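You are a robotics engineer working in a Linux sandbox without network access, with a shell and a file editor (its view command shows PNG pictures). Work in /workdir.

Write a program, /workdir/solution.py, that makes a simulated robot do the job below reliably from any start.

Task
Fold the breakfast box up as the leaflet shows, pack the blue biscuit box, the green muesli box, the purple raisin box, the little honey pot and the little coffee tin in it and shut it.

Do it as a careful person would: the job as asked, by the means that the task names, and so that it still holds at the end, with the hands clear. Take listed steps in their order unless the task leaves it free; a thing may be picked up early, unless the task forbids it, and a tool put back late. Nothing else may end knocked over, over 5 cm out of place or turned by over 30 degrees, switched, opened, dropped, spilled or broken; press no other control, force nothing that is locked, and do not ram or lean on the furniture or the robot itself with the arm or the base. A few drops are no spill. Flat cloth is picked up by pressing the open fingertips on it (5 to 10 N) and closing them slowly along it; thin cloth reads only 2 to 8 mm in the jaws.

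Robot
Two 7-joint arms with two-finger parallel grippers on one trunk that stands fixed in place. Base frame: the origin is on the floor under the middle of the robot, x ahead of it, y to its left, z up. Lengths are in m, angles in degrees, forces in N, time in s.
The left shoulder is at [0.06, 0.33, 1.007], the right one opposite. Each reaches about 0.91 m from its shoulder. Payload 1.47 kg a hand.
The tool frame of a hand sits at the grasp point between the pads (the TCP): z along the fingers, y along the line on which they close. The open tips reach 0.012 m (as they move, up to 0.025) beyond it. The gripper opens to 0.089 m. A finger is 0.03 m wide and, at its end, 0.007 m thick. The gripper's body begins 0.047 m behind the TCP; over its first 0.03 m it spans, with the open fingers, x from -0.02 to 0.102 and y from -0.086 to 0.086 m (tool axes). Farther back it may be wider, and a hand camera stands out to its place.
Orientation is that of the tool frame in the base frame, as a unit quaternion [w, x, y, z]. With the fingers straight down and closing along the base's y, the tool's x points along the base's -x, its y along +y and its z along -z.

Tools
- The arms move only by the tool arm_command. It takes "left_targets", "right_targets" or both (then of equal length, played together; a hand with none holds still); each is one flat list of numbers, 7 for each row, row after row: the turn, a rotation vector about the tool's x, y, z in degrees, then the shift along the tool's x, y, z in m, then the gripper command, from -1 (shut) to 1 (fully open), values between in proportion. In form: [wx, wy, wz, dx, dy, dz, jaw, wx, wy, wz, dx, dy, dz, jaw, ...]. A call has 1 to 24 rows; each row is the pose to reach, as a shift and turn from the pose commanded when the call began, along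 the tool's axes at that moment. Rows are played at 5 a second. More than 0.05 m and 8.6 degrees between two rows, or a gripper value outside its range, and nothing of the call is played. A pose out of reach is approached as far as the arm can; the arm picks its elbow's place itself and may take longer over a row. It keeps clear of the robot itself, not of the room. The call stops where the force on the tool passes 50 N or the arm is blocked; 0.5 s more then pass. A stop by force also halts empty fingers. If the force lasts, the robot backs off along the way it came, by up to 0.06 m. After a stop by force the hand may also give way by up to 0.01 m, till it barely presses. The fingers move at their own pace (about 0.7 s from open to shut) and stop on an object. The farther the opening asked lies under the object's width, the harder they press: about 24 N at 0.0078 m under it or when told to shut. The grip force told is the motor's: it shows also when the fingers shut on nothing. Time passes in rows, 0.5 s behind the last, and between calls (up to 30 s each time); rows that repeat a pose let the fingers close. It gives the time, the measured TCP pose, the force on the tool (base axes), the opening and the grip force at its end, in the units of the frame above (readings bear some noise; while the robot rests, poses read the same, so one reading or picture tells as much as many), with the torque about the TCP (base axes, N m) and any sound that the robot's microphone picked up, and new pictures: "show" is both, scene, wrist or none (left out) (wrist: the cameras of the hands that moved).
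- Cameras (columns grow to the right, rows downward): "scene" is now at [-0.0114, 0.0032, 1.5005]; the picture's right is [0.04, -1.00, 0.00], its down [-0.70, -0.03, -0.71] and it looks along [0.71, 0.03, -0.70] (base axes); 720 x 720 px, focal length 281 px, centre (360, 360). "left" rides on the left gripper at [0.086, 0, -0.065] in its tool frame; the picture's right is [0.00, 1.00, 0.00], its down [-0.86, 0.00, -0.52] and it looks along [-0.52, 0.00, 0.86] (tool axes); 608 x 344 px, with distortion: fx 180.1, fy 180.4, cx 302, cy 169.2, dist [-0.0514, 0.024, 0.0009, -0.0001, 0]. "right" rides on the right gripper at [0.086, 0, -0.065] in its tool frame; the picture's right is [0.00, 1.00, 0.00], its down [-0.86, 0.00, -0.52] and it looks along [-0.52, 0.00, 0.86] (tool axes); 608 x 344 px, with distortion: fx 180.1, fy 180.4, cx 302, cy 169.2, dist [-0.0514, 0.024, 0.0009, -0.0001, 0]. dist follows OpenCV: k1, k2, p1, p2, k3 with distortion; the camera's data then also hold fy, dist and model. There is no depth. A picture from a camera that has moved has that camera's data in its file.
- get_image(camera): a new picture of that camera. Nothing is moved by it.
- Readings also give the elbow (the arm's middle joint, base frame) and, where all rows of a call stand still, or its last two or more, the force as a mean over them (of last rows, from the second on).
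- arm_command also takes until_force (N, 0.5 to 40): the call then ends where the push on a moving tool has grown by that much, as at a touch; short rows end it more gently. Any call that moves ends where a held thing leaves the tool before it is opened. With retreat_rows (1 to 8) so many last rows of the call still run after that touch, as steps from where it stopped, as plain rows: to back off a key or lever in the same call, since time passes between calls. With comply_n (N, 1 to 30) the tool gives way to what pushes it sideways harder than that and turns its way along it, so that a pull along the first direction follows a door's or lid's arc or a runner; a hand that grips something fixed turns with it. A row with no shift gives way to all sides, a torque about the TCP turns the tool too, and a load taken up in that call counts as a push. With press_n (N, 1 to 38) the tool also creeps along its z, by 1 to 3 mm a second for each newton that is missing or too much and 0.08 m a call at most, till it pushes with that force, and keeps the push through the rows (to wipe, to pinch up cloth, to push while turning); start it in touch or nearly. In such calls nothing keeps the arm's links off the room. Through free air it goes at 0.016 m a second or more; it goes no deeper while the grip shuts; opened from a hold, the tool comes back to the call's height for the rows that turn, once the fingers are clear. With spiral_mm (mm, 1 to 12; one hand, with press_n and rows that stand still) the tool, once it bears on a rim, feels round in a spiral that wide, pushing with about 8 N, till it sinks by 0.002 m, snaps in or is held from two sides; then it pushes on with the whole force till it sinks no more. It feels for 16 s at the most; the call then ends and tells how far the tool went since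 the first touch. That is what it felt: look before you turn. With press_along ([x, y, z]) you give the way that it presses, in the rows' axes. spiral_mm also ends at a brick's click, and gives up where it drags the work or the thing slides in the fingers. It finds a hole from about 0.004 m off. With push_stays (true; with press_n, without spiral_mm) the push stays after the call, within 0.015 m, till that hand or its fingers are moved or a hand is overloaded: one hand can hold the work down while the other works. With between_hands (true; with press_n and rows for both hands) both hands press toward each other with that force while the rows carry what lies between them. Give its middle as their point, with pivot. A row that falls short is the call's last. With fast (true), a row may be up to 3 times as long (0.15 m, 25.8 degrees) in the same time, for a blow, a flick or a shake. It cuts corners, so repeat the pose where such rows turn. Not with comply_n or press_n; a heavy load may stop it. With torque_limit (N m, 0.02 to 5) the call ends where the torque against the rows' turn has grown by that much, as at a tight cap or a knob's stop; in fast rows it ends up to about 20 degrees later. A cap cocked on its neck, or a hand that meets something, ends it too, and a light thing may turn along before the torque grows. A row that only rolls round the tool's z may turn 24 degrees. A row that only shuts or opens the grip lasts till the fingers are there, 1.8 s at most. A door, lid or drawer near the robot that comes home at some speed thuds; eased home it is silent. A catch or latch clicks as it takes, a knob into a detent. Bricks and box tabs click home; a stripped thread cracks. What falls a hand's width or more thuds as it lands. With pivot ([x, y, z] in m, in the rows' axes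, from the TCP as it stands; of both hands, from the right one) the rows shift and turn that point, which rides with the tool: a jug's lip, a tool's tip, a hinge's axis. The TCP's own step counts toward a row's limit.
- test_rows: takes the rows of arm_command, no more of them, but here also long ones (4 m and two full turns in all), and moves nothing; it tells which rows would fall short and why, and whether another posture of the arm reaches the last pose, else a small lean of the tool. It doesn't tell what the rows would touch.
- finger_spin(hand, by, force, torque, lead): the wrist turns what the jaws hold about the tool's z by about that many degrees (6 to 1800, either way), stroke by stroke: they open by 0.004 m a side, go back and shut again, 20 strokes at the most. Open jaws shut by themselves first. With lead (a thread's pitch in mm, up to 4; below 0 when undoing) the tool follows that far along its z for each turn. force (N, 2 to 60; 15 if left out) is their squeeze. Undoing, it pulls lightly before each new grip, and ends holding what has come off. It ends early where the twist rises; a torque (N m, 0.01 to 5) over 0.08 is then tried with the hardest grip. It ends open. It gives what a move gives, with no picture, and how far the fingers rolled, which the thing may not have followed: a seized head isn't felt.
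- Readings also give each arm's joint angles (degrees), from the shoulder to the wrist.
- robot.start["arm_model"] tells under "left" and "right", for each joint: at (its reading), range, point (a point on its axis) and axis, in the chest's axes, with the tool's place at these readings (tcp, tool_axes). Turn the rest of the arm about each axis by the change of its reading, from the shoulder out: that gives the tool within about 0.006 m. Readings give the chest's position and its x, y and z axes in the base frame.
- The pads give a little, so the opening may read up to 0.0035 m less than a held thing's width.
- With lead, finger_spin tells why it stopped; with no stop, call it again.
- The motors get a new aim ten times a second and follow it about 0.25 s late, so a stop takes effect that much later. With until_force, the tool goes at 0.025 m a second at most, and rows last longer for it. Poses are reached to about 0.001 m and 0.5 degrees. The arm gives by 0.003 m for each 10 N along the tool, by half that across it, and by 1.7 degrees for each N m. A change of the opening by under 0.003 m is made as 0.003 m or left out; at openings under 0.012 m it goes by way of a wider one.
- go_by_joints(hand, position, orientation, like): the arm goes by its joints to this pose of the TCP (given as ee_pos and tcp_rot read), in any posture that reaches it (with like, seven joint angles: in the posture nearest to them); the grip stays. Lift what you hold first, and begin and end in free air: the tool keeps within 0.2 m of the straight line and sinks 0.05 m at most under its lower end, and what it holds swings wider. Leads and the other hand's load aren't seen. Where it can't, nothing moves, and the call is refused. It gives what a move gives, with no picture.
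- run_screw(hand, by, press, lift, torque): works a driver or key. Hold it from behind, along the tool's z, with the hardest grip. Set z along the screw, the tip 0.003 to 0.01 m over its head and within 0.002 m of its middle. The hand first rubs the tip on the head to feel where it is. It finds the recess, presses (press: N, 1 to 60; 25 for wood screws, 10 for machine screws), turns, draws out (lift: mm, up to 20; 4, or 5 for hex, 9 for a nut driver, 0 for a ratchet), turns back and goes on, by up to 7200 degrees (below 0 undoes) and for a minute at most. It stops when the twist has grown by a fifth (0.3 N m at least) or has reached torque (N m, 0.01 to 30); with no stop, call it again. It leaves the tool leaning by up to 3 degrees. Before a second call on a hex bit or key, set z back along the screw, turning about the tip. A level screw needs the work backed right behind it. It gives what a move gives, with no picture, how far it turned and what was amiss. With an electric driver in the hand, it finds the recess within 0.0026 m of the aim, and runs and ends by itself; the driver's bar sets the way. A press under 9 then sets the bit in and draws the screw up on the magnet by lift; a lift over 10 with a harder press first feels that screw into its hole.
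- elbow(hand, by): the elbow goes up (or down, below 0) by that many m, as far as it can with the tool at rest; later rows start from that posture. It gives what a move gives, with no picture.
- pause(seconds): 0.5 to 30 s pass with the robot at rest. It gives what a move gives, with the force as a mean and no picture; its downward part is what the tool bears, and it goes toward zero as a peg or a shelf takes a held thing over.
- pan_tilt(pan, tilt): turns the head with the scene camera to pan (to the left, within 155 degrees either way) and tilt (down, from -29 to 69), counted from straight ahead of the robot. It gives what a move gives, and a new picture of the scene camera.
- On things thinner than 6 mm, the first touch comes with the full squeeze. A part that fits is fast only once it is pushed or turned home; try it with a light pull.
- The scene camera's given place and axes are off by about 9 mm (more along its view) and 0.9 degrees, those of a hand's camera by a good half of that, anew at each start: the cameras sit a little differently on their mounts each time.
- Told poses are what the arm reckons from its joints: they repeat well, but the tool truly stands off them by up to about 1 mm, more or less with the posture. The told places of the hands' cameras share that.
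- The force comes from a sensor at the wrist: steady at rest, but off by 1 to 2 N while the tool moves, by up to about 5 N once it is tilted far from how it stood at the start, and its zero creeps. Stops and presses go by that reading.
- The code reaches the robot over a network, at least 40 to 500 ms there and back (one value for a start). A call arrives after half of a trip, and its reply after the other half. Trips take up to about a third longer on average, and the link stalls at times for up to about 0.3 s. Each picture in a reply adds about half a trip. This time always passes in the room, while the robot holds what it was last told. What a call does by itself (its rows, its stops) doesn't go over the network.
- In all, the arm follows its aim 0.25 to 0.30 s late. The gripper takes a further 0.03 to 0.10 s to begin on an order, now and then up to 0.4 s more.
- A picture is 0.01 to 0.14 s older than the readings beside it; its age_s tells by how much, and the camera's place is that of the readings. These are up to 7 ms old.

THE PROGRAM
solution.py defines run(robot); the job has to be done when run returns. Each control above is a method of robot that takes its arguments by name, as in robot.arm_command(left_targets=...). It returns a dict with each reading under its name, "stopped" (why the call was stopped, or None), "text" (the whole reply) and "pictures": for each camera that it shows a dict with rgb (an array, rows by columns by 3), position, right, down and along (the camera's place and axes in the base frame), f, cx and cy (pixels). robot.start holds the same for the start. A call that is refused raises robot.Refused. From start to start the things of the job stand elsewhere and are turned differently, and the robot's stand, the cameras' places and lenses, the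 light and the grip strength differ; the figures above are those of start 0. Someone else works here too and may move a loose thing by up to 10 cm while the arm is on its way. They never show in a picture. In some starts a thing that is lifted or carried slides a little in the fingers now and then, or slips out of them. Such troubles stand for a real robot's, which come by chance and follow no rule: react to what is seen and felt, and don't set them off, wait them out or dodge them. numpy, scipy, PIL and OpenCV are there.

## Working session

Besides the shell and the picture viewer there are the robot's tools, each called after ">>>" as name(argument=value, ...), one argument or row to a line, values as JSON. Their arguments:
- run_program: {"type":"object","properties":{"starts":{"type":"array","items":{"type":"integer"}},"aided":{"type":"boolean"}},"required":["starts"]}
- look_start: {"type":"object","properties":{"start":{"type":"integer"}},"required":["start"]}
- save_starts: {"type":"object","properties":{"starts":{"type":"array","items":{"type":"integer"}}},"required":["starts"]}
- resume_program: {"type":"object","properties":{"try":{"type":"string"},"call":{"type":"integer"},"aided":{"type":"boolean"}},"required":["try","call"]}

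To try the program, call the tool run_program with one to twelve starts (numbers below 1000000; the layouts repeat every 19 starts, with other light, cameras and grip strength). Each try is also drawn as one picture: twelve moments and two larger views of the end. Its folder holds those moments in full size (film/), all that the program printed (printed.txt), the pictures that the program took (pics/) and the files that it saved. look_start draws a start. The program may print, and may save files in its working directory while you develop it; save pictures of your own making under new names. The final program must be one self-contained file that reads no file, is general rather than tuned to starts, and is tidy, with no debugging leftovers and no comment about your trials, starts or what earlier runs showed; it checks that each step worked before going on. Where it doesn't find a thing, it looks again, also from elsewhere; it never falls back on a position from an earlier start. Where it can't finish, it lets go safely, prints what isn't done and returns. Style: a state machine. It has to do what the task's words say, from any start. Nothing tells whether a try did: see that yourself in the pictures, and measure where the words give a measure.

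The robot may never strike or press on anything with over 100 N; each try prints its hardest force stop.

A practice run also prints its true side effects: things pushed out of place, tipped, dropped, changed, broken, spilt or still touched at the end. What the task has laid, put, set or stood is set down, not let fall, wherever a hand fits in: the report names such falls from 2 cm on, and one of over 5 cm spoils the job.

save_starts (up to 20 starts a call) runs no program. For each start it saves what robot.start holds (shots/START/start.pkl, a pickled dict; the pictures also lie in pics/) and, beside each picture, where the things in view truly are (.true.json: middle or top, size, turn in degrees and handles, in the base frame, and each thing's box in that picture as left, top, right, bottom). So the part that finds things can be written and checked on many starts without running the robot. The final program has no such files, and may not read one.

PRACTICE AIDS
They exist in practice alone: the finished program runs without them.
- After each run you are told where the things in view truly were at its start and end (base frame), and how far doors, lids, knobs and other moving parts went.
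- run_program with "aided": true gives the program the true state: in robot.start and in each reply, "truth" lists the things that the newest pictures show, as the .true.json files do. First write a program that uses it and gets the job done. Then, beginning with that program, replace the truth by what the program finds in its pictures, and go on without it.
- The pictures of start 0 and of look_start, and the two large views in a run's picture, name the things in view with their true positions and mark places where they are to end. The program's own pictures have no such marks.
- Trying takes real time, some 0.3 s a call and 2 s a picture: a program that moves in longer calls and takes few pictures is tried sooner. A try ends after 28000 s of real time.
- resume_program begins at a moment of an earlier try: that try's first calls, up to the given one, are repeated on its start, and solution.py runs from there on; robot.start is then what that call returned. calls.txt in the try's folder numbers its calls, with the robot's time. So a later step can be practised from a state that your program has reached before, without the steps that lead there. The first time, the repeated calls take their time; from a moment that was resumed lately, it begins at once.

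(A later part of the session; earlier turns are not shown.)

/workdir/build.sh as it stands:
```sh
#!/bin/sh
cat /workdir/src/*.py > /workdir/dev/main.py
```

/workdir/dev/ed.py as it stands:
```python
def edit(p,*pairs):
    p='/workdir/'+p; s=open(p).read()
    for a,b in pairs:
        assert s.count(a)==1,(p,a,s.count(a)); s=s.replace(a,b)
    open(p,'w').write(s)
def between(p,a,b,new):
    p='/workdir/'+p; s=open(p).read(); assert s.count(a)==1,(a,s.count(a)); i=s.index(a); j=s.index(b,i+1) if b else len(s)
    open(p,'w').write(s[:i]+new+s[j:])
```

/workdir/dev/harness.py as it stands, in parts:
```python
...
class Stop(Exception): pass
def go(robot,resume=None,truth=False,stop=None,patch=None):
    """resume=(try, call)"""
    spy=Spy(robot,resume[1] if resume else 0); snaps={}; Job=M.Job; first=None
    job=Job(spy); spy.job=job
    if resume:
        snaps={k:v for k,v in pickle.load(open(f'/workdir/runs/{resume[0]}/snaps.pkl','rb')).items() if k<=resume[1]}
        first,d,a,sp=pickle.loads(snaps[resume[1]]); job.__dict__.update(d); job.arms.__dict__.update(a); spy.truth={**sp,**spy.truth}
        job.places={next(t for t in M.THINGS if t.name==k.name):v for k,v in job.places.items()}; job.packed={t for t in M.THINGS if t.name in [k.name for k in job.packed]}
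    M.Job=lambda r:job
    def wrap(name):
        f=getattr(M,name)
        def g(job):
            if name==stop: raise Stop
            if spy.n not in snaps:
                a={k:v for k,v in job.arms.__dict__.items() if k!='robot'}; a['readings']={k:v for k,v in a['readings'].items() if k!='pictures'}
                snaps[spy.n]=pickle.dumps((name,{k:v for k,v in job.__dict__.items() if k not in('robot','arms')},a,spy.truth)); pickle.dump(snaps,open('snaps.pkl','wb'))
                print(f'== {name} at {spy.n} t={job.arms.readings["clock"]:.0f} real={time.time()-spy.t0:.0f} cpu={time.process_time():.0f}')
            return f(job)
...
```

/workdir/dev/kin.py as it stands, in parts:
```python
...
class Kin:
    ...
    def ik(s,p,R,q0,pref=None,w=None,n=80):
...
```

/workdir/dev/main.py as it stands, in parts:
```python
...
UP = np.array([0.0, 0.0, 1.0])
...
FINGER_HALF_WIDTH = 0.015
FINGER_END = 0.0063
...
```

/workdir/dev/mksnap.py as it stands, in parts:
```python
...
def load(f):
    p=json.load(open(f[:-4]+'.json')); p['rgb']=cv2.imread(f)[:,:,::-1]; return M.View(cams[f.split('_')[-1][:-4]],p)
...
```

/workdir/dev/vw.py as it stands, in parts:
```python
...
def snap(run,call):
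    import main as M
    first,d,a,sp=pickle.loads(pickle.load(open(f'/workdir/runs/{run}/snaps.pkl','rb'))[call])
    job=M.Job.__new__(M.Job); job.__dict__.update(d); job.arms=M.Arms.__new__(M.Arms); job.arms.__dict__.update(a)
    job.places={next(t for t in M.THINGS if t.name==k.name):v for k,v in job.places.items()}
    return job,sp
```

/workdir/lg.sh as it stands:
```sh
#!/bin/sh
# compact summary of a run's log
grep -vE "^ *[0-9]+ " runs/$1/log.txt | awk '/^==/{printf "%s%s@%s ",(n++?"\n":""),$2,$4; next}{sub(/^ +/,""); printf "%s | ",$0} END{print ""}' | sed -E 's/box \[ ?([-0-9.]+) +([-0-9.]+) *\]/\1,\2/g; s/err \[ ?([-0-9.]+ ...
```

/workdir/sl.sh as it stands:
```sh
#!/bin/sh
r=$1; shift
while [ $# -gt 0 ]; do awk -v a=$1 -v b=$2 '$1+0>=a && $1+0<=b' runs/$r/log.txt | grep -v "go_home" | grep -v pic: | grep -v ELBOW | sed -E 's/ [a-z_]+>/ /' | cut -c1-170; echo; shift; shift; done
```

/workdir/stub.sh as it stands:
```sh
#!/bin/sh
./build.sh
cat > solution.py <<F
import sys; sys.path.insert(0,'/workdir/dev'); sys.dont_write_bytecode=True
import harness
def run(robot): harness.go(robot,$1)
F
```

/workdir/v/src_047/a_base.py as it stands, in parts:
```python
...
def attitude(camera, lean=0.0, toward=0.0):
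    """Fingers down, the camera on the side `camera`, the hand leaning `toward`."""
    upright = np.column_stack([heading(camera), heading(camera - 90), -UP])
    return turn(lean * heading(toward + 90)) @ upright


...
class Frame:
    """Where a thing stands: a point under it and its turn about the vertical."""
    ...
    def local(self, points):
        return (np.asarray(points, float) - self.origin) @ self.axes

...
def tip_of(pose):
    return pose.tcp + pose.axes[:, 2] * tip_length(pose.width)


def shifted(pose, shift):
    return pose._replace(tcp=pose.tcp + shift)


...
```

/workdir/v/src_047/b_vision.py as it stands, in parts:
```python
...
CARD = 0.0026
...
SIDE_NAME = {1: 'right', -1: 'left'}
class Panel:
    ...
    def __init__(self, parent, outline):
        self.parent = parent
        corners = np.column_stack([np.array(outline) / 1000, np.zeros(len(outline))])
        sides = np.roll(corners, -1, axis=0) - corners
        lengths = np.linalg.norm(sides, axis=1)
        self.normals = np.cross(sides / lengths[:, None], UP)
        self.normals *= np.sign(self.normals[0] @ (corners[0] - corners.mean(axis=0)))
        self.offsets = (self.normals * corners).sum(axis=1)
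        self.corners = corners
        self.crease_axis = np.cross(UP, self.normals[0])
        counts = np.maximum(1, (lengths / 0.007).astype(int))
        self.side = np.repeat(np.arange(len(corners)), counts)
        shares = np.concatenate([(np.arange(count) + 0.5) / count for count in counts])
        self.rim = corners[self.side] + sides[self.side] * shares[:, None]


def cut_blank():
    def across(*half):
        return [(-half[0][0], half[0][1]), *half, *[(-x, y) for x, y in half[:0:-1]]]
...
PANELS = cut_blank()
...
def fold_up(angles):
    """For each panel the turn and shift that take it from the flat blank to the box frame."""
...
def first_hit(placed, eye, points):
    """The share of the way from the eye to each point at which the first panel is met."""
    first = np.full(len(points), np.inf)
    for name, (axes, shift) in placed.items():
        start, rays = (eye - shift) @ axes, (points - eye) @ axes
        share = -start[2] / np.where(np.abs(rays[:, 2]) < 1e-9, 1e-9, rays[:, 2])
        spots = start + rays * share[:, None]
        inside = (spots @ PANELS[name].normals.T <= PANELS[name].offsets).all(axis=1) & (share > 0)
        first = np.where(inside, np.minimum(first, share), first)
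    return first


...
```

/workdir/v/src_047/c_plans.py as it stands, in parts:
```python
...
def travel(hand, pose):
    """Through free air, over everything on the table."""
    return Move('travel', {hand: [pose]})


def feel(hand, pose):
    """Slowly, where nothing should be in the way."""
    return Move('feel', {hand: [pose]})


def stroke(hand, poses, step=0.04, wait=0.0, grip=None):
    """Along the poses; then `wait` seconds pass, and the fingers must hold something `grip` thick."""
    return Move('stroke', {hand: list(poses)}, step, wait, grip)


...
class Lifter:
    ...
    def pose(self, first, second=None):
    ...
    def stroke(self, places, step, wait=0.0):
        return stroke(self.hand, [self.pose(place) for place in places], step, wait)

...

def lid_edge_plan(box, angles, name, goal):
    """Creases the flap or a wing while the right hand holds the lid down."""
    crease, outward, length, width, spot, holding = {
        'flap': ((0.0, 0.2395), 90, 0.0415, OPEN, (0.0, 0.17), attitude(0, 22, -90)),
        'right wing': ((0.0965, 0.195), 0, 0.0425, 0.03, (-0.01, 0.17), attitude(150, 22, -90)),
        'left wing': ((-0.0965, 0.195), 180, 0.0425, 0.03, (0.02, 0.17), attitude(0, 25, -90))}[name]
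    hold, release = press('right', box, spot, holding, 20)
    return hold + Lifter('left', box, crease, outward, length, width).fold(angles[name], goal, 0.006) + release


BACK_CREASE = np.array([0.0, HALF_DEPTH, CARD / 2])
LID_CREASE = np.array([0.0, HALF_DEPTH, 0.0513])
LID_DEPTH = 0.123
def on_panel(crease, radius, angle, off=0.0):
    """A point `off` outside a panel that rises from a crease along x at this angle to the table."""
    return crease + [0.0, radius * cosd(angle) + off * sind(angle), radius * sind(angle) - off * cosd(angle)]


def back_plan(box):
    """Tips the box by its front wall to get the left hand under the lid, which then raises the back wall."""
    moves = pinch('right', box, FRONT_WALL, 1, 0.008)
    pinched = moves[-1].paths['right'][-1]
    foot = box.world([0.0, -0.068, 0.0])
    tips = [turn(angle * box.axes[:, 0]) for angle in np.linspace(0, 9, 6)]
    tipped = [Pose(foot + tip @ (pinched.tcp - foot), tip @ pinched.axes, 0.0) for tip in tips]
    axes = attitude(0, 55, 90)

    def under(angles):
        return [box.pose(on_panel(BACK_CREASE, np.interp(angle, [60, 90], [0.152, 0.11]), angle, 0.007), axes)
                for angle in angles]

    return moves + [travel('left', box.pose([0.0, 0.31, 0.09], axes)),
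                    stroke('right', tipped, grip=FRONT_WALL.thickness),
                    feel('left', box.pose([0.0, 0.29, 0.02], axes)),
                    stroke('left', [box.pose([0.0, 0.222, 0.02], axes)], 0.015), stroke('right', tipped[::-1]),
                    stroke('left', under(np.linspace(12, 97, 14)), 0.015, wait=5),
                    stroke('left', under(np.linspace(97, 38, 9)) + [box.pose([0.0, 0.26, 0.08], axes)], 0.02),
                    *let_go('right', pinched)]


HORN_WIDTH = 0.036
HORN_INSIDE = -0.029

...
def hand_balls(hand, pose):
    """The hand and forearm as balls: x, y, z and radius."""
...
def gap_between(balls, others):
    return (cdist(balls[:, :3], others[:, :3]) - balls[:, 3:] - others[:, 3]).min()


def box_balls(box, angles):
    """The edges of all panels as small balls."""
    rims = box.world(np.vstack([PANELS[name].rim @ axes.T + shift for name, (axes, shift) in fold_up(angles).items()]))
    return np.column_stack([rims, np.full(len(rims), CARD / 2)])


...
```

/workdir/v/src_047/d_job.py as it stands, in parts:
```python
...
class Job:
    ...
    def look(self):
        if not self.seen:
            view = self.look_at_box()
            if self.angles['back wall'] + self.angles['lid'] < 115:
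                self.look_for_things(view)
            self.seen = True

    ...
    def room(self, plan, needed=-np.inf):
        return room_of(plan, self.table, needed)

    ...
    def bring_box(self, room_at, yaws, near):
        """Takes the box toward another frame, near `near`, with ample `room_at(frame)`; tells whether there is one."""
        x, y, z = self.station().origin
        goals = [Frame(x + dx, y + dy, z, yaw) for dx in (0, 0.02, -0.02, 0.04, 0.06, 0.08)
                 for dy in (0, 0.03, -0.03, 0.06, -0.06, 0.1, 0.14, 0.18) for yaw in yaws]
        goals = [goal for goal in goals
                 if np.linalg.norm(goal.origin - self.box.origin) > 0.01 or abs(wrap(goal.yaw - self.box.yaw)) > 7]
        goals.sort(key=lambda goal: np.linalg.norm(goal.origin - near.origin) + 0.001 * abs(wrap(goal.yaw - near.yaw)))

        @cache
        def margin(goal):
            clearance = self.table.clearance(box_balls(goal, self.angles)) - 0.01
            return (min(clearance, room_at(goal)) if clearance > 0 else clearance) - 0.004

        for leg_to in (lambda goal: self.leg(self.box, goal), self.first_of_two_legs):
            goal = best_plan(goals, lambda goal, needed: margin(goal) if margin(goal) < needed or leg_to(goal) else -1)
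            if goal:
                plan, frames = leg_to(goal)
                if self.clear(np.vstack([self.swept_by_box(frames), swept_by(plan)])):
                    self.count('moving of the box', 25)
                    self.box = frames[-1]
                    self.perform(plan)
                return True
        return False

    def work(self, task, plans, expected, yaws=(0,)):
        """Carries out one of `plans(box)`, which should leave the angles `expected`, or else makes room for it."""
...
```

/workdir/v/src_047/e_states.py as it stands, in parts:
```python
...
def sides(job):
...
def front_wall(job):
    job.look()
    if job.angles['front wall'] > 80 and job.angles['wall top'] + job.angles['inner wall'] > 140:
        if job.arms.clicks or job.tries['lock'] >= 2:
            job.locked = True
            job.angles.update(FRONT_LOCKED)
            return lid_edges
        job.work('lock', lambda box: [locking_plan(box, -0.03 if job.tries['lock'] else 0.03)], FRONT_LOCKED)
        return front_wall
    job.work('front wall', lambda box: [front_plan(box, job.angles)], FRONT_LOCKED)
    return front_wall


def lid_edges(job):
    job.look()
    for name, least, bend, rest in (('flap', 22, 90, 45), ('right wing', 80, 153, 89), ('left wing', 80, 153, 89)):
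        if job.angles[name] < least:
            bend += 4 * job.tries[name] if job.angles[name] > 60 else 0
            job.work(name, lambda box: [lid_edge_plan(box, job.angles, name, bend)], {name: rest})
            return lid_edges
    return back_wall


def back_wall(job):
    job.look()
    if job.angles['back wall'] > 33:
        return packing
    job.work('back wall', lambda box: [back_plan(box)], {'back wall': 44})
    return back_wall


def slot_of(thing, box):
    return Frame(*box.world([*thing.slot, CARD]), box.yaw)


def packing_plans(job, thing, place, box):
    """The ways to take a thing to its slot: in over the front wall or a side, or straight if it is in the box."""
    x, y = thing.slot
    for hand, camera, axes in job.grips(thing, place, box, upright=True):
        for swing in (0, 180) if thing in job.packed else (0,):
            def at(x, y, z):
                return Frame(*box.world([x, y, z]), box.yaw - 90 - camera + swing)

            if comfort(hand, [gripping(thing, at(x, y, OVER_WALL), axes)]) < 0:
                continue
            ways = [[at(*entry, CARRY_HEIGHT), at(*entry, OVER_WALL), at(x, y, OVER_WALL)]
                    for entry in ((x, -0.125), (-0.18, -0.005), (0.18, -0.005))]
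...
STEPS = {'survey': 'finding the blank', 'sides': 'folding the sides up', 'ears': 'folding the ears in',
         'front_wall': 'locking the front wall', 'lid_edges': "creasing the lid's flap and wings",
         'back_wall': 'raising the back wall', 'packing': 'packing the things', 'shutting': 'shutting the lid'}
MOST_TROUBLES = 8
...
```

```bash
cd /workdir; cat > /tmp/e1.py <<'EOF'
import sys; sys.path.insert(0,'/workdir/dev')
from ed import *
between('src/c_plans.py','def lid_edge_plan','BACK_CREASE =','')
edit('src/c_plans.py',
("np.interp(angle, [60, 90], [0.152, 0.11]), angle, 0.007)","np.interp(angle, [40, 90], [0.19, 0.11]), angle, 0.007)"),
("box.pose([0.0, 0.31, 0.09], axes)","box.pose([0.0, 0.345, 0.09], axes)"),
("box.pose([0.0, 0.29, 0.02], axes)","box.pose([0.0, 0.33, 0.02], axes)"),
("box.pose([0.0, 0.222, 0.02], axes)","box.pose([0.0, 0.258, 0.02], axes)"),
("box.pose([0.0, 0.26, 0.08], axes)","box.pose([0.0, 0.3, 0.09], axes)"),
("HORN_WIDTH = 0.036\n",'''def flap_crease(angles):
    return on_panel(on_panel(BACK_CREASE, 0.05, angles['back wall']), LID_DEPTH, angles['back wall'] + angles['lid'])


def over_flap(box, angles, fold, radius, width=0.0, x=0.0):
    """The left hand astride the flap, folded by `fold`, with its fingertips `radius` from the flap's crease."""
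    slope = angles['back wall'] + angles['lid'] + fold
    return box.pose(on_panel(flap_crease(angles), radius, slope) + [x, 0, 0], attitude(0, 90 - slope, 90), width)


def flap_pinch(at, radius):
    """The moves that close the left hand's fingers at `at(radius)`, coming from beyond the flap's edge."""
    return [travel('left', at(0.067, 0.05)), feel('left', at(radius, 0.05)),
            stroke('left', [at(radius, 0.02)] * 2 + [at(radius)] * 4, grip=CARD)]


def flap_release(at, radius):
    return [stroke('left', [at(radius, 0.04)] * 3 + [at(0.067, 0.04)], 0.02)]


SHUT_FINGERS = np.array([(x * FINGER_HALF_WIDTH, y * (FINGER_END + 0.12 * back), -back) for x, y, back in product(
    np.linspace(-1, 1, 9), (-1, 1), np.arange(0, 0.05, 0.001))])


def wing_plan(box, angles, sign, goal):
    """The left hand holds the raised lid, and the shut fingers of the right one sweep a wing round from behind."""
    name = SIDE_NAME[sign] + ' wing'

    def behind(angle):
        panel_axes, shift = fold_up({**angles, name: angle})[name]
        axes = attitude(-90, np.interp(angle, [0, 90], [8, 25]), -90)
        spot = np.array([sign * 0.1245, np.interp(angle, [0, 80], [0.2195, 0.2015]), 0.0])
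        points = spot + SHUT_FINGERS @ axes.T @ panel_axes
        spot[2] = -CARD / 2 - points[PANELS[name].covers(points), 2].max()
        return box.pose(panel_axes @ spot + shift, axes)

    holding = partial(over_flap, box, angles, 0, x=-0.02 * sign)
    start = min(angles[name], 90) - 28
    return (flap_pinch(holding, -0.016)
            + [travel('right', shifted(behind(start), 0.09 * UP)), feel('right', behind(start)),
               stroke('right', map(behind, np.linspace(start, goal, 24)), 0.012, wait=8),
               stroke('right', [*map(behind, np.linspace(goal, 70, 6)), shifted(behind(70), 0.09 * UP)])]
            + flap_release(holding, -0.016))


def flap_plan(box, angles):
    """The left hand takes the flap and turns it about its crease."""
    folds = [*np.linspace(angles['flap'], 90, 13), *np.linspace(90, 45, 7)]
    path = [over_flap(box, angles, fold, 0.013) for fold in folds]
    return (flap_pinch(partial(over_flap, box, angles, folds[0]), 0.013)
            + [stroke('left', path[:13], wait=2, grip=CARD), stroke('left', path[13:])]
            + flap_release(partial(over_flap, box, angles, folds[-1]), 0.013))


HORN_WIDTH = 0.036
'''))
edit('src/b_vision.py',
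("""        self.rim = corners[self.side] + sides[self.side] * shares[:, None]
""","""        self.rim = corners[self.side] + sides[self.side] * shares[:, None]

    def covers(self, points):
        return (points @ self.normals.T <= self.offsets).all(axis=1)
"""),
("""        spots = start + rays * share[:, None]
        inside = (spots @ PANELS[name].normals.T <= PANELS[name].offsets).all(axis=1) & (share > 0)
""","""        inside = PANELS[name].covers(start + rays * share[:, None]) & (share > 0)
"""))
between('src/e_states.py','def lid_edges','def slot_of','''def back_wall(job):
    job.look()
    if job.angles['back wall'] > 33:
        return lid_edges
    job.work('back wall', lambda box: [back_plan(box)], {'back wall': 44})
    return back_wall


def lid_edges(job):
    job.look()
    for sign in (-1, 1):
        name = SIDE_NAME[sign] + ' wing'
        if job.angles[name] < 80:
            bend = 153 + (4 * job.tries[name] if job.angles[name] > 60 else 0)
            job.work(name, lambda box: [wing_plan(box, job.angles, sign, bend)], {name: 89})
            return lid_edges
    if job.angles['flap'] > 22:
        return packing
    job.work('flap', lambda box: [flap_plan(box, job.angles)], {'flap': 45})
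    return lid_edges


''')
edit('src/e_states.py',
("            return lid_edges\n        job.work('lock'","            return back_wall\n        job.work('lock'"),
("""'front_wall': 'locking the front wall', 'lid_edges': "creasing the lid's flap and wings",
         'back_wall': 'raising the back wall', 'packing': 'packing the things', 'shutting': 'shutting the lid'}""",
"""'front_wall': 'locking the front wall', 'back_wall': 'raising the back wall',
         'lid_edges': "folding the lid's wings and flap", 'packing': 'packing the things',
         'shutting': 'shutting the lid'}"""))
edit('src/d_job.py',("for dy in (0, 0.03, -0.03, 0.06, -0.06, 0.1, 0.14, 0.18)","for dy in (0, 0.03, -0.03, 0.06, -0.06, 0.1, -0.1, 0.14, 0.18)"))
edit('dev/harness.py',("def go(robot,resume=None,truth=False,stop=None,patch=None):","def go(robot,resume=None,truth=False,stop=None,patch=None,state=None):"),
("    M.Job=lambda r:job\n","    first=state or first\n    M.Job=lambda r:job\n"))
EOF
python3 /tmp/e1.py; ./build.sh
cat > dev/t_w.py <<'EOF'
import sys,pickle; sys.path.insert(0,'/workdir/dev'); sys.dont_write_bytecode=True
import numpy as np, main as M
from kin import Kin
from vw import snap
np.set_printoptions(suppress=True,precision=3,linewidth=200)
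job,sp=snap('047_start141',188)
st=pickle.load(open('/workdir/shots/8/start.pkl','rb'))
K={h:Kin(st,h) for h in M.SIDEWAYS}; print(K['left'].lo,K['left'].hi)
A={**job.angles,'back wall':44.}
for x,y in ((0.51,-0.1),(0.51,-0.16),(0.565,-0.1),(0.565,-0.16),(0.565,-0.2),(0.565,-0.04)):
    box=M.Frame(x,y,0.74,0)
    P={'back':M.back_plan(box),'lw':M.wing_plan(box,A,-1,153),'rw':M.wing_plan(box,A,1,153),'flap':M.flap_plan(box,A)}
    print(x,y,{k:round(job.room(p),3) for k,p in P.items()})
box=M.Frame(0.51,-0.1,0.74,0)
for s in (-1,1):
    p=M.wing_plan(box,A,s,153); L=M.hand_balls('left',p[2].paths['left'][-1])
    for a,q in zip(np.linspace(-28,153,24),p[5].paths['right']):
        B=M.hand_balls('right',q); name=M.SIDE_NAME[s]+' wing'
        bb=M.box_balls(box,{**A,name:a})
        print(s,round(a),np.round(box.local(M.tip_of(q))*1000),'hand gap %.3f'%M.gap_between(L,B),'box gap %.3f'%M.gap_between(B[[2,3,6,7,8,9]],bb))
for box in (M.Frame(0.51,-0.1,0.74,0),M.Frame(0.565,-0.04,0.74,0),M.Frame(0.51,-0.16,0.74,0)):
    q=np.array([-20.0, -30.0, 0.0, 140.0, 0.0, 75.0, -20.0])
    for f in range(0,91,15):
        p=M.over_flap(box,A,f,0.013); q,e=K['left'].ik(p.tcp,p.axes,q); print(f,np.round(q),'%.4f'%e)
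EOF
python3 dev/t_w.py
```

```text
[-175. -116. -175.   -3. -175.  -95. -175.] [175. 118. 175. 181. 175. 178. 175.]
0.51 -0.1 {'back': np.float64(0.071), 'lw': np.float64(0.04), 'rw': np.float64(0.003), 'flap': np.float64(0.07)}
0.51 -0.16 {'back': np.float64(0.131), 'lw': np.float64(0.05), 'rw': np.float64(0.035), 'flap': np.float64(0.027)}
0.565 -0.1 {'back': np.float64(0.078), 'lw': np.float64(0.049), 'rw': np.float64(-0.04), 'flap': np.float64(0.03)}
0.565 -0.16 {'back': np.float64(0.138), 'lw': np.float64(0.059), 'rw': np.float64(-0.01), 'flap': np.float64(-0.011)}
0.565 -0.2 {'back': np.float64(0.154), 'lw': np.float64(0.067), 'rw': np.float64(0.007), 'flap': np.float64(-0.039)}
0.565 -0.04 {'back': np.float64(0.018), 'lw': np.float64(0.041), 'rw': np.float64(-0.074), 'flap': np.float64(0.069)}
-1 -28 [-104.  208.   75.] hand gap 0.051 box gap -0.005
-1 -20 [-109.  209.   74.] hand gap 0.055 box gap -0.005
-1 -12 [-116.  207.   76.] hand gap 0.061 box gap -0.000
-1 -4 [-121.  205.   78.] hand gap 0.067 box gap 0.005
-1 3 [-127.  201.   81.] hand gap 0.074 box gap 0.012
-1 11 [-132.  198.   81.] hand gap 0.082 box gap 0.017
-1 19 [-137.  195.   83.] hand gap 0.090 box gap 0.021
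-1 27 [-141.  189.   85.] hand gap 0.098 box gap 0.021
-1 35 [-143.  183.   90.] hand gap 0.105 box gap 0.021
-1 43 [-138.  172.   98.] hand gap 0.107 box gap 0.026
-1 51 [-134.  164.  104.] hand gap 0.108 box gap 0.031
-1 59 [-129.  158.  108.] hand gap 0.109 box gap 0.034
-1 66 [-124.  153.  111.] hand gap 0.109 box gap 0.036
-1 74 [-118.  149.  113.] hand gap 0.108 box gap 0.037
-1 82 [-112.  145.  114.] hand gap 0.104 box gap 0.039
-1 90 [-106.  144.  115.] hand gap 0.099 box gap 0.040
-1 98 [-101.  144.  116.] hand gap 0.094 box gap 0.042
-1 106 [-97. 143. 116.] hand gap 0.091 box gap 0.043
-1 114 [-94. 143. 116.] hand gap 0.088 box gap 0.045
-1 122 [-90. 144. 116.] hand gap 0.084 box gap 0.047
-1 129 [-86. 145. 115.] hand gap 0.080 box gap 0.049
-1 137 [-82. 146. 114.] hand gap 0.076 box gap 0.051
-1 145 [-79. 147. 112.] hand gap 0.073 box gap 0.053
-1 153 [-75. 150. 110.] hand gap 0.069 box gap 0.055
1 -28 [104. 208.  75.] hand gap -0.011 box gap -0.005
1 -20 [109. 209.  74.] hand gap -0.007 box gap -0.005
1 -12 [116. 207.  76.] hand gap -0.001 box gap -0.000
1 -4 [121. 205.  78.] hand gap 0.005 box gap 0.005
1 3 [127. 201.  81.] hand gap 0.013 box gap 0.012
1 11 [132. 198.  81.] hand gap 0.021 box gap 0.017
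1 19 [137. 195.  83.] hand gap 0.029 box gap 0.021
1 27 [141. 189.  85.] hand gap 0.037 box gap 0.021
1 35 [143. 183.  90.] hand gap 0.046 box gap 0.021
1 43 [138. 172.  98.] hand gap 0.053 box gap 0.026
1 51 [134. 164. 104.] hand gap 0.059 box gap 0.031
1 59 [129. 158. 108.] hand gap 0.064 box gap 0.034
1 66 [124. 153. 111.] hand gap 0.068 box gap 0.036
1 74 [118. 149. 113.] hand gap 0.072 box gap 0.037
1 82 [112. 145. 114.] hand gap 0.075 box gap 0.039
1 90 [106. 144. 115.] hand gap 0.076 box gap 0.040
1 98 [101. 144. 116.] hand gap 0.076 box gap 0.042
1 106 [ 97. 143. 116.] hand gap 0.075 box gap 0.043
1 114 [ 94. 143. 116.] hand gap 0.075 box gap 0.045
1 122 [ 90. 144. 116.] hand gap 0.074 box gap 0.047
1 129 [ 86. 145. 115.] hand gap 0.073 box gap 0.049
1 137 [ 82. 146. 114.] hand gap 0.071 box gap 0.051
1 145 [ 79. 147. 112.] hand gap 0.069 box gap 0.053
1 153 [ 75. 150. 110.] hand gap 0.066 box gap 0.055
0 [  1.  10.   9. 127.  60.  53. -33.] 0.0000
15 [  7.   7.  10. 126.  42.  46. -13.] 0.0000
30 [ 13.   8.  10. 122.  19.  46.   9.] 0.0000
45 [ 19.  11.   9. 115.  -1.  53.  29.] 0.0000
60 [ 25.  18.   9. 105. -16.  66.  42.] 0.0000
75 [ 32.  28.   9.  93. -26.  81.  50.] 0.0000
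90 [ 40.  39.   7.  79. -33.  96.  53.] 0.0000
0 [ -5.  18.   6. 116.  54.  60. -33.] 0.0000
15 [  2.  14.   5. 116.  38.  53. -17.] 0.0000
30 [ 10.  14.   3. 113.  19.  51.   1.] 0.0000
45 [ 18.  16.   1. 108.   1.  55.  19.] 0.0000
60 [ 25.  21.   0. 100. -14.  65.  32.] 0.0000
75 [ 32.  29.  -1.  91. -25.  77.  40.] 0.0000
90 [ 39.  39.  -3.  80. -32.  90.  45.] 0.0000
0 [  4.  12.  14. 125.  63.  47. -29.] 0.0000
15 [ 11.  10.  13. 123.  41.  42.  -7.] 0.0000
30 [ 18.  12.  11. 117.  17.  45.  17.] 0.0000
45 [ 25.  17.   9. 107.  -2.  55.  35.] 0.0000
60 [ 32.  25.   8.  95. -15.  70.  46.] 0.0000
75 [ 40.  36.   6.  79. -24.  87.  51.] 0.0000
90 [ 47.  50.   3.  60. -30. 104.  51.] 0.0000
```

```bash
cd /workdir; cat > /tmp/e2.py <<'EOF'
import sys; sys.path.insert(0,'/workdir/dev')
from ed import *
edit('src/c_plans.py',
("np.interp(angle, [0, 90], [8, 25])","np.interp(angle, [0, 90], [12, 25])"),
("""    holding = partial(over_flap, box, angles, 0, x=-0.02 * sign)
    start = min(angles[name], 90) - 28
""","""    holding = partial(over_flap, box, angles, 0, x=-0.03)
    start = max(0, min(angles[name], 90) - 25)
    beside = shifted(behind(start), 0.012 * box.axes[:, 1])
"""),
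("[travel('right', shifted(behind(start), 0.09 * UP)), feel('right', behind(start)),","[travel('right', shifted(beside, -0.09 * beside.axes[:, 2])), feel('right', beside),"))
EOF
python3 /tmp/e2.py; ./build.sh
cat > dev/t_w.py <<'EOF'
import sys,pickle; sys.path.insert(0,'/workdir/dev'); sys.dont_write_bytecode=True
import numpy as np, main as M
from vw import snap
np.set_printoptions(suppress=True,precision=3,linewidth=200)
job,sp=snap('047_start141',188)
A={**job.angles,'back wall':44.}
for x,y in ((0.49,-0.1),(0.51,-0.1),(0.51,-0.16),(0.565,-0.1),(0.565,-0.16),(0.565,-0.2),(0.545,-0.16)):
  for yaw in (0,20,40):
    box=M.Frame(x,y,0.74,yaw)
    P={'back':M.back_plan(box),'lw':M.wing_plan(box,A,-1,153),'rw':M.wing_plan(box,A,1,153),'flap':M.flap_plan(box,A)}
    print(x,y,yaw,{k:round(float(job.room(p)),3) for k,p in P.items()})
box=M.Frame(0.51,-0.1,0.74,0)
for s in (-1,1):
    p=M.wing_plan(box,A,s,153); L=M.hand_balls('left',p[2].paths['left'][-1])
    for a,q in zip([0,0,*np.linspace(0,153,24)[::3]],p[3].paths['right']+p[4].paths['right']+p[5].paths['right'][::3]):
        B=M.hand_balls('right',q); name=M.SIDE_NAME[s]+' wing'
        bb=M.box_balls(box,{**A,name:a})
        print(s,round(a),np.round(box.local(M.tip_of(q))*1000),'hand gap %.3f'%M.gap_between(L,B),'box gap %.3f'%M.gap_between(B[[2,3,6,7,8,9]],bb))
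EOF
python3 dev/t_w.py
```

```text
0.49 -0.1 0 {'back': 0.071, 'lw': 0.036, 'rw': 0.02, 'flap': 0.084}
0.49 -0.1 20 {'back': 0.189, 'lw': 0.075, 'rw': 0.043, 'flap': 0.08}
0.49 -0.1 40 {'back': 0.159, 'lw': 0.121, 'rw': 0.076, 'flap': 0.079}
0.51 -0.1 0 {'back': 0.071, 'lw': 0.04, 'rw': 0.004, 'flap': 0.07}
0.51 -0.1 20 {'back': 0.174, 'lw': 0.079, 'rw': 0.028, 'flap': 0.066}
0.51 -0.1 40 {'back': 0.164, 'lw': 0.126, 'rw': 0.06, 'flap': 0.065}
0.51 -0.16 0 {'back': 0.131, 'lw': 0.05, 'rw': 0.033, 'flap': 0.027}
0.51 -0.16 20 {'back': 0.215, 'lw': 0.091, 'rw': 0.062, 'flap': 0.023}
0.51 -0.16 40 {'back': 0.149, 'lw': 0.14, 'rw': 0.089, 'flap': 0.022}
0.565 -0.1 0 {'back': 0.078, 'lw': 0.049, 'rw': -0.042, 'flap': 0.03}
0.565 -0.1 20 {'back': 0.142, 'lw': 0.09, 'rw': -0.015, 'flap': 0.026}
0.565 -0.1 40 {'back': 0.116, 'lw': 0.137, 'rw': 0.016, 'flap': 0.024}
0.565 -0.16 0 {'back': 0.138, 'lw': 0.059, 'rw': -0.014, 'flap': -0.011}
0.565 -0.16 20 {'back': 0.163, 'lw': 0.101, 'rw': 0.017, 'flap': -0.014}
0.565 -0.16 40 {'back': 0.128, 'lw': 0.151, 'rw': 0.043, 'flap': -0.016}
0.565 -0.2 0 {'back': 0.154, 'lw': 0.066, 'rw': 0.002, 'flap': -0.039}
0.565 -0.2 20 {'back': 0.154, 'lw': 0.11, 'rw': 0.036, 'flap': -0.043}
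0.565 -0.2 40 {'back': 0.132, 'lw': 0.145, 'rw': 0.059, 'flap': -0.044}
0.545 -0.16 0 {'back': 0.135, 'lw': 0.055, 'rw': 0.003, 'flap': 0.003}
0.545 -0.16 20 {'back': 0.182, 'lw': 0.097, 'rw': 0.033, 'flap': -0.0}
0.545 -0.16 40 {'back': 0.147, 'lw': 0.148, 'rw': 0.06, 'flap': -0.002}
-1 0 [-124.  199.  165.] hand gap 0.052 box gap 0.081
-1 0 [-124.  218.   77.] hand gap 0.026 box gap 0.002
-1 0 [-124.  206.   77.] hand gap 0.032 box gap 0.007
-1 20 [-138.  197.   80.] hand gap 0.052 box gap 0.017
-1 40 [-140.  176.   95.] hand gap 0.066 box gap 0.024
-1 60 [-128.  157.  108.] hand gap 0.068 box gap 0.034
-1 80 [-114.  146.  113.] hand gap 0.060 box gap 0.038
-1 100 [-100.  143.  116.] hand gap 0.050 box gap 0.042
-1 120 [-91. 144. 116.] hand gap 0.043 box gap 0.046
-1 140 [-81. 146. 113.] hand gap 0.034 box gap 0.052
1 0 [125. 199. 165.] hand gap 0.040 box gap 0.081
1 0 [125. 218.  77.] hand gap 0.013 box gap 0.002
1 0 [125. 206.  77.] hand gap 0.020 box gap 0.007
1 20 [138. 197.  80.] hand gap 0.040 box gap 0.017
1 40 [140. 176.  95.] hand gap 0.060 box gap 0.024
1 60 [128. 157. 108.] hand gap 0.071 box gap 0.034
1 80 [114. 146. 113.] hand gap 0.078 box gap 0.038
1 100 [100. 143. 116.] hand gap 0.078 box gap 0.042
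1 120 [ 91. 144. 116.] hand gap 0.076 box gap 0.046
1 140 [ 81. 146. 113.] hand gap 0.072 box gap 0.052
```

```bash
cd /workdir; cat > /tmp/e3.py <<'EOF'
import sys; sys.path.insert(0,'/workdir/dev')
from ed import *
edit('src/c_plans.py',("[0.2195, 0.2015]","[0.226, 0.2015]"))
edit('src/e_states.py',("{name: 89})","{name: 89}, (0, 20, 40))"),("{'flap': 45})","{'flap': 45}, (0, 20, 40))"))
EOF
python3 /tmp/e3.py; ./stub.sh "resume=('047_start141',188),state='back_wall',stop='packing'"; python3 dev/t_w.py | tail -20
```

```text
-1 0 [-124.  196.  178.] hand gap 0.054 box gap 0.094
-1 0 [-124.  214.   90.] hand gap 0.029 box gap 0.012
-1 0 [-124.  202.   90.] hand gap 0.034 box gap 0.018
-1 20 [-136.  195.   89.] hand gap 0.050 box gap 0.026
-1 40 [-140.  178.   98.] hand gap 0.064 box gap 0.026
-1 60 [-128.  158.  109.] hand gap 0.068 box gap 0.035
-1 80 [-114.  146.  113.] hand gap 0.060 box gap 0.038
-1 100 [-100.  143.  116.] hand gap 0.050 box gap 0.042
-1 120 [-91. 144. 116.] hand gap 0.043 box gap 0.046
-1 140 [-81. 146. 113.] hand gap 0.034 box gap 0.052
1 0 [125. 196. 178.] hand gap 0.041 box gap 0.094
1 0 [125. 214.  90.] hand gap 0.017 box gap 0.012
1 0 [125. 202.  90.] hand gap 0.024 box gap 0.018
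1 20 [136. 195.  89.] hand gap 0.040 box gap 0.026
1 40 [140. 178.  98.] hand gap 0.058 box gap 0.026
1 60 [128. 158. 109.] hand gap 0.070 box gap 0.035
1 80 [114. 146. 113.] hand gap 0.078 box gap 0.038
1 100 [100. 143. 116.] hand gap 0.078 box gap 0.042
1 120 [ 91. 144. 116.] hand gap 0.076 box gap 0.046
1 140 [ 81. 146. 113.] hand gap 0.072 box gap 0.052
```

>>> resume_program(
  try="047_start141",
  call=188,
  aided=true,
)

```text
start 141: the program ran to its end; ended at 755 s after 78 calls; force stops 0; side effects: none; picture: runs/048_start141/film.png
truly, at the start (base frame, m): breakfast box middle [0.571, -0.028, 0.741], turned -63.0 degrees; blue biscuit box middle [0.518, 0.386, 0.75], turned -123.0 degrees; breakfast box inside top [0.572, -0.027, 0.743], turned -63.0 degrees; green muesli box middle [0.585, -0.259, 0.75], turned 7.0 degrees; purple raisin box middle [0.668, 0.274, 0.749], turned 178.0 degrees; little honey pot middle [0.595, -0.393, 0.75], turned 48.0 degrees; little coffee tin middle [0.471, 0.196, 0.75], turned -46.0 degrees; breakfast box left side middle [0.513, 0.085, 0.741], turned to 0.0 degrees (shut 90.0, open 0.0); breakfast box left front ear middle [0.431, 0.043, 0.741], turned to -0.0 degrees (shut 90.0, open 0.0); breakfast box inner wall middle [0.439, -0.095, 0.741], turned to -0.0 degrees (shut 90.0, open 0.0); breakfast box right front ear middle [0.545, -0.182, 0.741], turned to -0.0 degrees (shut 90.0, open 0.0); breakfast box wall top middle [0.464, -0.082, 0.741], turned to -0.0 degrees (shut 90.0, open 0.0); breakfast box front wall middle [0.489, -0.069, 0.741], turned to -0.0 degrees (shut 90.0, open 0.0); breakfast box left back ear middle [0.595, 0.126, 0.741], turned to 0.0 degrees (shut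 90.0, open 0.0); breakfast box right side middle [0.628, -0.141, 0.741], turned to 0.0 degrees (shut 90.0, open 0.0); breakfast box left lid wing middle [0.68, 0.157, 0.741], turned to 0.0 degrees (shut 90.0, open 0.0)
truly, at the end (base frame, m): breakfast box middle [0.493, -0.115, 0.741], turned 15.0 degrees; blue biscuit box middle [0.518, 0.386, 0.75], turned -123.0 degrees; breakfast box inside top [0.492, -0.114, 0.743], turned 15.0 degrees; green muesli box middle [0.721, -0.388, 0.75], turned 46.0 degrees; purple raisin box middle [0.668, 0.274, 0.749], turned 178.0 degrees; little honey pot middle [0.595, -0.393, 0.75], turned 48.0 degrees; little coffee tin middle [0.63, 0.389, 0.75], turned -46.0 degrees; breakfast box left front ear middle [0.439, -0.195, 0.767], turned to 89.6 degrees (shut 90.0, open 0.0); breakfast box left side middle [0.394, -0.141, 0.767], turned to 89.4 degrees (shut 90.0, open 0.0); breakfast box wall top middle [0.509, -0.177, 0.792], turned to 88.0 degrees (shut 90.0, open 0.0); breakfast box front wall middle [0.51, -0.18, 0.767], turned to 89.4 degrees (shut 90.0, open 0.0); breakfast box inner wall middle [0.508, -0.173, 0.767], turned to 91.1 degrees (shut 90.0, open 0.0); breakfast box lid flap middle [0.443, 0.076, 0.874], turned to 40.7 degrees (shut 90.0, open 0.0); breakfast box left back ear middle [0.406, -0.072, 0.767], turned to 89.5 degrees (shut 90.0, open 0.0); breakfast box right front ear middle [0.579, -0.158, 0.767], turned to 89.6 degrees (shut 90.0, open 0.0); breakfast box lid middle [0.454, 0.033, 0.81], turned to 15.4 degrees (shut 90.0, open 0.0)
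truly, parts that move: breakfast box left side turns from 90 (shut) to 0 (open) degrees: 0 at the start, 0 to 135.3 on the way, 89.4 at the end; breakfast box left front ear turns from 90 (shut) to 0 (open) degrees: -0 at the start, -1.9 to 145.5 on the way, 89.6 at the end; breakfast box inner wall turns from 90 (shut) to 0 (open) degrees: -0 at the start, -0 to 109.2 on the way, 91.1 at the end; breakfast box right front ear turns from 90 (shut) to 0 (open) degrees: -0 at the start, -4.1 to 142.6 on the way, 89.6 at the end; breakfast box wall top turns from 90 (shut) to 0 (open) degrees: -0 at the start, -0 to 98 on the way, 88 at the end; breakfast box front wall turns from 90 (shut) to 0 (open) degrees: -0 at the start, -0.8 to 90.7 on the way, 89.4 at the end; breakfast box left back ear turns from 90 (shut) to 0 (open) degrees: 0 at the start, -1.8 to 154.7 on the way, 89.5 at the end; breakfast box right side turns from 90 (shut) to 0 (open) degrees: 0 at the start, 0 to 136.5 on the way, 89.1 at the end
```

```bash
cd /workdir; ./lg.sh 048_start141; grep -vE "go_home|view_of_box|pic:" runs/048_start141/log.txt | cut -c1-220
```

```text
back_wall@201 0.509,-0.103 -0.3 e(-0.4,-0.5) -0.3 BW=43/36 LID=0/17 | 
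lid_edges@206 
lid_edges@216 0.527,-0.105 4.9 e(0.5,-1.3) -0.1 BW=42/32 LID=0/13 lW=93/85 | 
lid_edges@228 0.511,-0.101 19.9 e(0.6,-0.3) -0.1 BW=41/32 LID=0/14 lW=93/85 | 
lid_edges@247 0.496,-0.115 14.5 e(0.7,-0.6) -0.5 BW=39/31 LID=0/13 rW=80/75 lW=93/85 | 
lid_edges@259 0.494,-0.116 14.4 e(1.,-0.7) -0.6 BW=38/30 LID=0/15 FL=46/41 rW=80/75 lW=93/85 | stopped | end t=755 real=495 cpu=15 | 
189 work>travel r(-1,-64,74) F(0,0,0) w40 box(0,-1,1;0,0) FW=89 IW=89 lbE=90 lfE=90 lS=90 rbE=88 rfE=90 rS=89 WT=90
190 work>feel r(-1,-64,10) F(0,0,0) w40
191 back_wall>work r(-1,-64,8) F(0,0,3) w10
192 work>travel l(0,345,89) F(1,0,0) w0
193 back_wall>work r(-1,-65,8) F(0,0,3) w9 box(0,-2,10;0,8)
194 work>feel l(0,330,20) F(1,0,0) w0
195 back_wall>work l(0,258,19) F(1,0,0) w0
196 back_wall>work r(-1,-65,8) F(-1,0,4) w9 box(0,-1,1;0,0) LID=6
197 back_wall>work l(0,79,115) F(1,1,0) w0 BW=61 LID=41
198 back_wall>work l(-1,60,110) F(2,1,0) w0 BW=72 LID=39
199 work>pause l(-1,60,110) F(1,1,0) w0 r(0,-65,8) F(-1,-1,3) w9 BW=75 LID=34
200 back_wall>work l(0,299,89) F(1,0,0) w0
201 back_wall>work r(-2,-64,78) F(0,1,0) w34
== back_wall at 201 t=568 real=98 cpu=1
   box [ 0.509 -0.103] -0.3 err [-0.4 -0.5] -0.3 BW=43/36 LID=0/17
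== lid_edges at 206 t=579 real=119 cpu=4
207 work>travel l(-30,242,164) F(1,0,0) w50
208 work>feel l(-30,181,107) F(1,0,0) w50
209 lid_edges>work l(-30,181,107) F(1,0,0) w3 box(-1,-6,4;0,1) BW=32 LID=11
210 work>travel r(-126,197,174) F(0,0,0) w0
211 work>feel r(-126,216,86) F(0,0,0) w0
212 lid_edges>work r(-82,149,109) F(-4,0,1) w0 box(23,-1,8;4,4) lW=133
213 lid_edges>work r(-79,151,107) F(-3,0,1) w0 lW=142
214 work>pause l(-28,182,107) F(4,1,0) w3 r(-78,150,106) F(-3,0,1) w0
215 lid_edges>work r(-122,152,200) F(0,0,0) w0 box(19,-3,7;4,4) lW=85
216 lid_edges>work l(-30,241,164) F(1,0,0) w40 box(17,-1,-0;5,0) LID=13
== lid_edges at 216 t=620 real=201 cpu=4
   box [ 0.527 -0.105] 4.9 err [ 0.5 -1.3] -0.1 BW=42/32 LID=0/13 lW=93/85
223 bring_box>travel l(-4,-71,107) F(0,0,0) w40 box(13,-9,-0;-15,0)
224 bring_box>travel l(-4,-71,73) F(0,0,0) w40
225 bring_box>feel l(-3,-71,29) F(0,0,0) w40
226 work>bring_box l(-3,-71,27) F(1,0,2) w10 box(14,-10,1;-15,0) IW=92
227 work>bring_box l(-1,-63,27) F(1,0,2) w10 box(-1,-1,-0;0,0)
228 work>bring_box l(0,-63,96) F(0,0,0) w34 WT=88
== lid_edges at 228 t=652 real=261 cpu=7
   box [ 0.511 -0.101] 19.9 err [ 0.6 -0.3] -0.1 BW=41/32 LID=0/14 lW=93/85
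234 work>travel l(-30,247,158) F(0,0,1) w50
235 work>travel l(-30,247,158) F(1,0,1) w50 ELBOW 26  ## left hand out of reach, approached as far as the arm can: row 1
236 work>feel l(-31,185,103) F(1,0,0) w50
237 lid_edges>work l(-31,184,103) F(0,0,1) w3 box(-0,-5,3;0,1) LID=10
238 work>travel r(126,202,167) F(0,0,0) w0
239 work>travel r(126,202,167) F(0,0,0) w0
240 work>travel r(126,201,168) F(0,0,0) w0 ELBOW 27  ## right hand out of reach, approached as far as the arm can: row 1
241 work>travel r(125,203,168) F(0,0,0) w0
242 work>feel r(125,221,80) F(0,0,0) w0
243 lid_edges>work r(81,153,110) F(4,2,3) w0 box(-28,-11,15;-5,8) LID=17 rW=121
244 lid_edges>work r(78,155,108) F(3,1,3) w0 rW=128
245 work>pause l(-33,184,101) F(-2,-1,1) w3 r(78,155,107) F(2,1,3) w0 box(-25,-10,16;-5,8) rW=132
246 lid_edges>work r(121,157,197) F(0,1,0) w0 box(-21,-8,7;-4,3) BW=30 LID=12 rW=75
247 lid_edges>work l(-30,247,157) F(0,0,1) w40 box(-19,-7,-0;-5,0) LID=13
== lid_edges at 247 t=709 real=405 cpu=10
   box [ 0.496 -0.115] 14.5 err [ 0.7 -0.6] -0.5 BW=39/31 LID=0/13 rW=80/75 lW=93/85
253 work>travel l(0,253,151) F(1,0,1) w50
254 work>feel l(0,211,117) F(1,0,0) w50
255 lid_edges>work l(0,210,117) F(1,0,0) w3 box(-2,-0,1;0,0) FL=-3
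256 lid_edges>work l(0,192,120) F(0,1,1) w3 box(-3,3,10;-1,8) LID=25 FL=82
257 work>pause l(-1,192,119) F(0,1,0) w3 r(-265,-247,217) F(0,0,0) w89 box(-4,3,10;-1,9)
258 lid_edges>work l(-1,202,122) F(0,0,0) w3 box(-3,0,3;0,2) LID=16 FL=41
259 lid_edges>work l(0,208,175) F(0,0,0) w40 box(-3,0,-0;0,0)
== lid_edges at 259 t=741 real=470 cpu=13
   box [ 0.494 -0.116] 14.4 err [ 1.  -0.7] -0.6 BW=38/30 LID=0/15 FL=46/41 rW=80/75 lW=93/85
stopped
end t=755 real=495 cpu=15
```

```bash
cd /workdir; ./sl.sh 047_start141 264 278; ./sl.sh 047_start139 311 326; ./sl.sh 047_start141 365 390; grep -h "BW=" runs/047_*/log.txt | grep "   box" | head -12
```

```text
265 travel r(0,-63,74) F(0,0,0) w40
266 feel r(0,-63,10) F(0,0,0) w40
267 work r(1,-63,9) F(-2,0,6) w9 box(1,0,-0;-0,0) IW=92
268 travel l(0,309,89) F(1,0,0) w0
269 work r(0,-64,9) F(1,0,3) w9 box(1,-1,10;-0,9)
270 feel l(0,290,20) F(1,0,0) w0
271 work l(2,228,19) F(1,7,1) w0 box(2,-6,10;-0,8) FL=53
272 work r(1,-67,9) F(-1,-4,3) w9 box(1,-4,1;-0,0) LID=8 FL=49
273 work l(0,79,114) F(1,1,1) w0 box(1,0,1;-0,0) BW=82 FL=44
274 work l(0,60,110) F(1,2,0) w0 BW=90
275 pause l(0,60,110) F(1,1,0) w0 r(0,-63,9) F(0,-1,5) w9
276 work l(-1,259,79) F(1,0,0) w0 LID=0
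277 work r(-1,-63,77) F(0,0,0) w34

312 travel r(0,-64,75) F(0,-1,0) w40
313 feel r(0,-64,11) F(1,-1,-1) w40
314 work r(0,-63,9) F(1,-1,0) w9 IW=91
315 travel l(0,309,90) F(0,1,1) w0
317 work r(1,-65,9) F(0,-1,4) w9 box(-1,-2,12;1,8)
318 feel l(1,290,21) F(0,0,1) w0
319 work l(2,227,21) F(0,7,1) w0 box(0,-6,12;-0,8) FL=50
320 work r(1,-67,9) F(-1,-5,5) w10 box(0,-4,3;-0,0) LID=8 FL=45
321 work l(0,79,115) F(0,2,1) w0 box(0,-1,3;-0,0) BW=81 FL=43
322 work l(0,60,112) F(0,2,1) w0 BW=90
323 pause l(0,60,112) F(0,2,1) w0 r(1,-64,9) F(1,-2,1) w9
324 work l(0,259,81) F(0,0,0) w0 LID=1
325 work r(0,-64,78) F(0,-1,-1) w34

365 bring_box l(0,-63,97) F(0,1,0) w34
368 travel r(-44,39,209) F(0,0,0) w88
370 travel r(1,-77,74) F(0,0,0) w8 box(-1,0,-0;0,0)
371 travel r(0,-74,75) F(0,1,0) w8
372 work r(0,-68,53) F(0,0,0) w8
373 work r(1,-64,47) F(-5,-1,14) w10
374 travel l(0,279,47) F(1,0,0) w60
375 work l(0,97,90) F(1,1,1) w89 BW=88 LID=5
376 work l(1,41,69) F(1,2,2) w89 BW=90 LID=49 rbE=90
377 work r(0,-100,76) F(0,0,0) w8 box(-1,-2,-0;0,0)
378 work r(1,-70,119) F(0,0,0) w36
379 work r(1,-61,85) F(1,-2,2) w36 box(0,2,-0;0,0) BW=88 LID=54 FL=83
380 work l(1,34,61) F(0,4,2) w89 r(1,-71,56) F(0,-2,1) w36 BW=90 LID=64 FL=86
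381 work r(3,-50,53) F(-1,-13,4) w37 box(2,7,-0;0,0) biscuit(-40,35,12;-180,0) FL=115 muesli(48,34,12;-180,0) coffee(-59,-18,12;-105,0) honey(64,-18,12;18,0) raisin(3,-16
382 work l(3,37,54) F(-1,13,6) w89 r(3,-50,42) F(0,-13,0) w39 LID=73 FL=104
383 work r(0,-66,42) F(0,-1,-1) w36 box(-1,0,-0;-1,0) biscuit(-42,28,12;179,0) FL=99 muesli(46,26,12;179,0) coffee(-62,-25,12;-106,0) honey(61,-26,12;18,0) raisin(0,-24,1
384 work l(1,29,54) F(1,3,4) w89 r(0,-72,43) F(0,1,0) w36
385 work r(0,-111,58) F(0,0,0) w36
386 work l(1,25,41) F(0,2,2) w89 box(-1,-2,-0;-1,0) LID=90 FL=90
387 pause l(1,25,41) F(0,1,2) w89 r(0,-111,58) F(0,0,0) w36
388 work l(0,25,121) F(0,1,0) w89

   box [ 0.567 -0.168] -0.5 err [ 1.2 -1.8] 0.5 BW=43/43
   box [ 0.508 -0.102] -0.0 err [ 2.1 -0.8] -0.0 BW=87/88 LID=92/92 FL=51/88
   box [ 0.571 -0.159] -0.1 err [ 1.6 -0.3] -0.1 BW=43/44
   box [ 0.511 -0.098] 0.5 err [3.4 1.7] 0.5 BW=87/87 LID=92/92 FL=50/87 lbE=85/89
   box [ 0.624 -0.163] -1.0 err [ 0.4 -0.5] -0.0 BW=43/44
   box [ 0.567 -0.1  ] -0.2 err [1.8 1.8] -0.2 BW=87/87 LID=92/92 FL=49/88
   box [ 0.571 -0.162] -0.0 err [-0.1 -1.3] -0.0 BW=43/43
   box [ 0.51  -0.104] -0.6 err [ 1.1 -1.2] 0.4 BW=87/89 LID=92/91 FL=50/89 rbE=85/90
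```

```bash
cd /workdir; ls runs/048_start141 runs/048_start141/film; tail -5 runs/048_start141/calls.txt | cut -c1-200
```

```text
runs/048_start141:
calls.txt
film
film.png
log.txt
look_204.pkl
look_219.pkl
look_231.pkl
look_250.pkl
look_263.pkl
pics
printed.txt
snaps.pkl
solution.py
view_204_right.pkl
view_206_scene.pkl
view_219_right.pkl
view_222_scene.pkl
view_231_right.pkl
view_233_scene.pkl
view_250_right.pkl
view_252_scene.pkl
view_263_right.pkl
view_266_scene.pkl

runs/048_start141/film:
00_0s.png
01_37s.png
02_67s.png
03_102s.png
04_139s.png
05_210s.png
06_266s.png
07_373s.png
08_463s.png
09_615s.png
10_703s.png
11_755s.png
262 749.5 s arm_command
263 749.5 s get_image
264 754.0 s arm_command
265 755.0 s arm_command
266 755.0 s get_image
```

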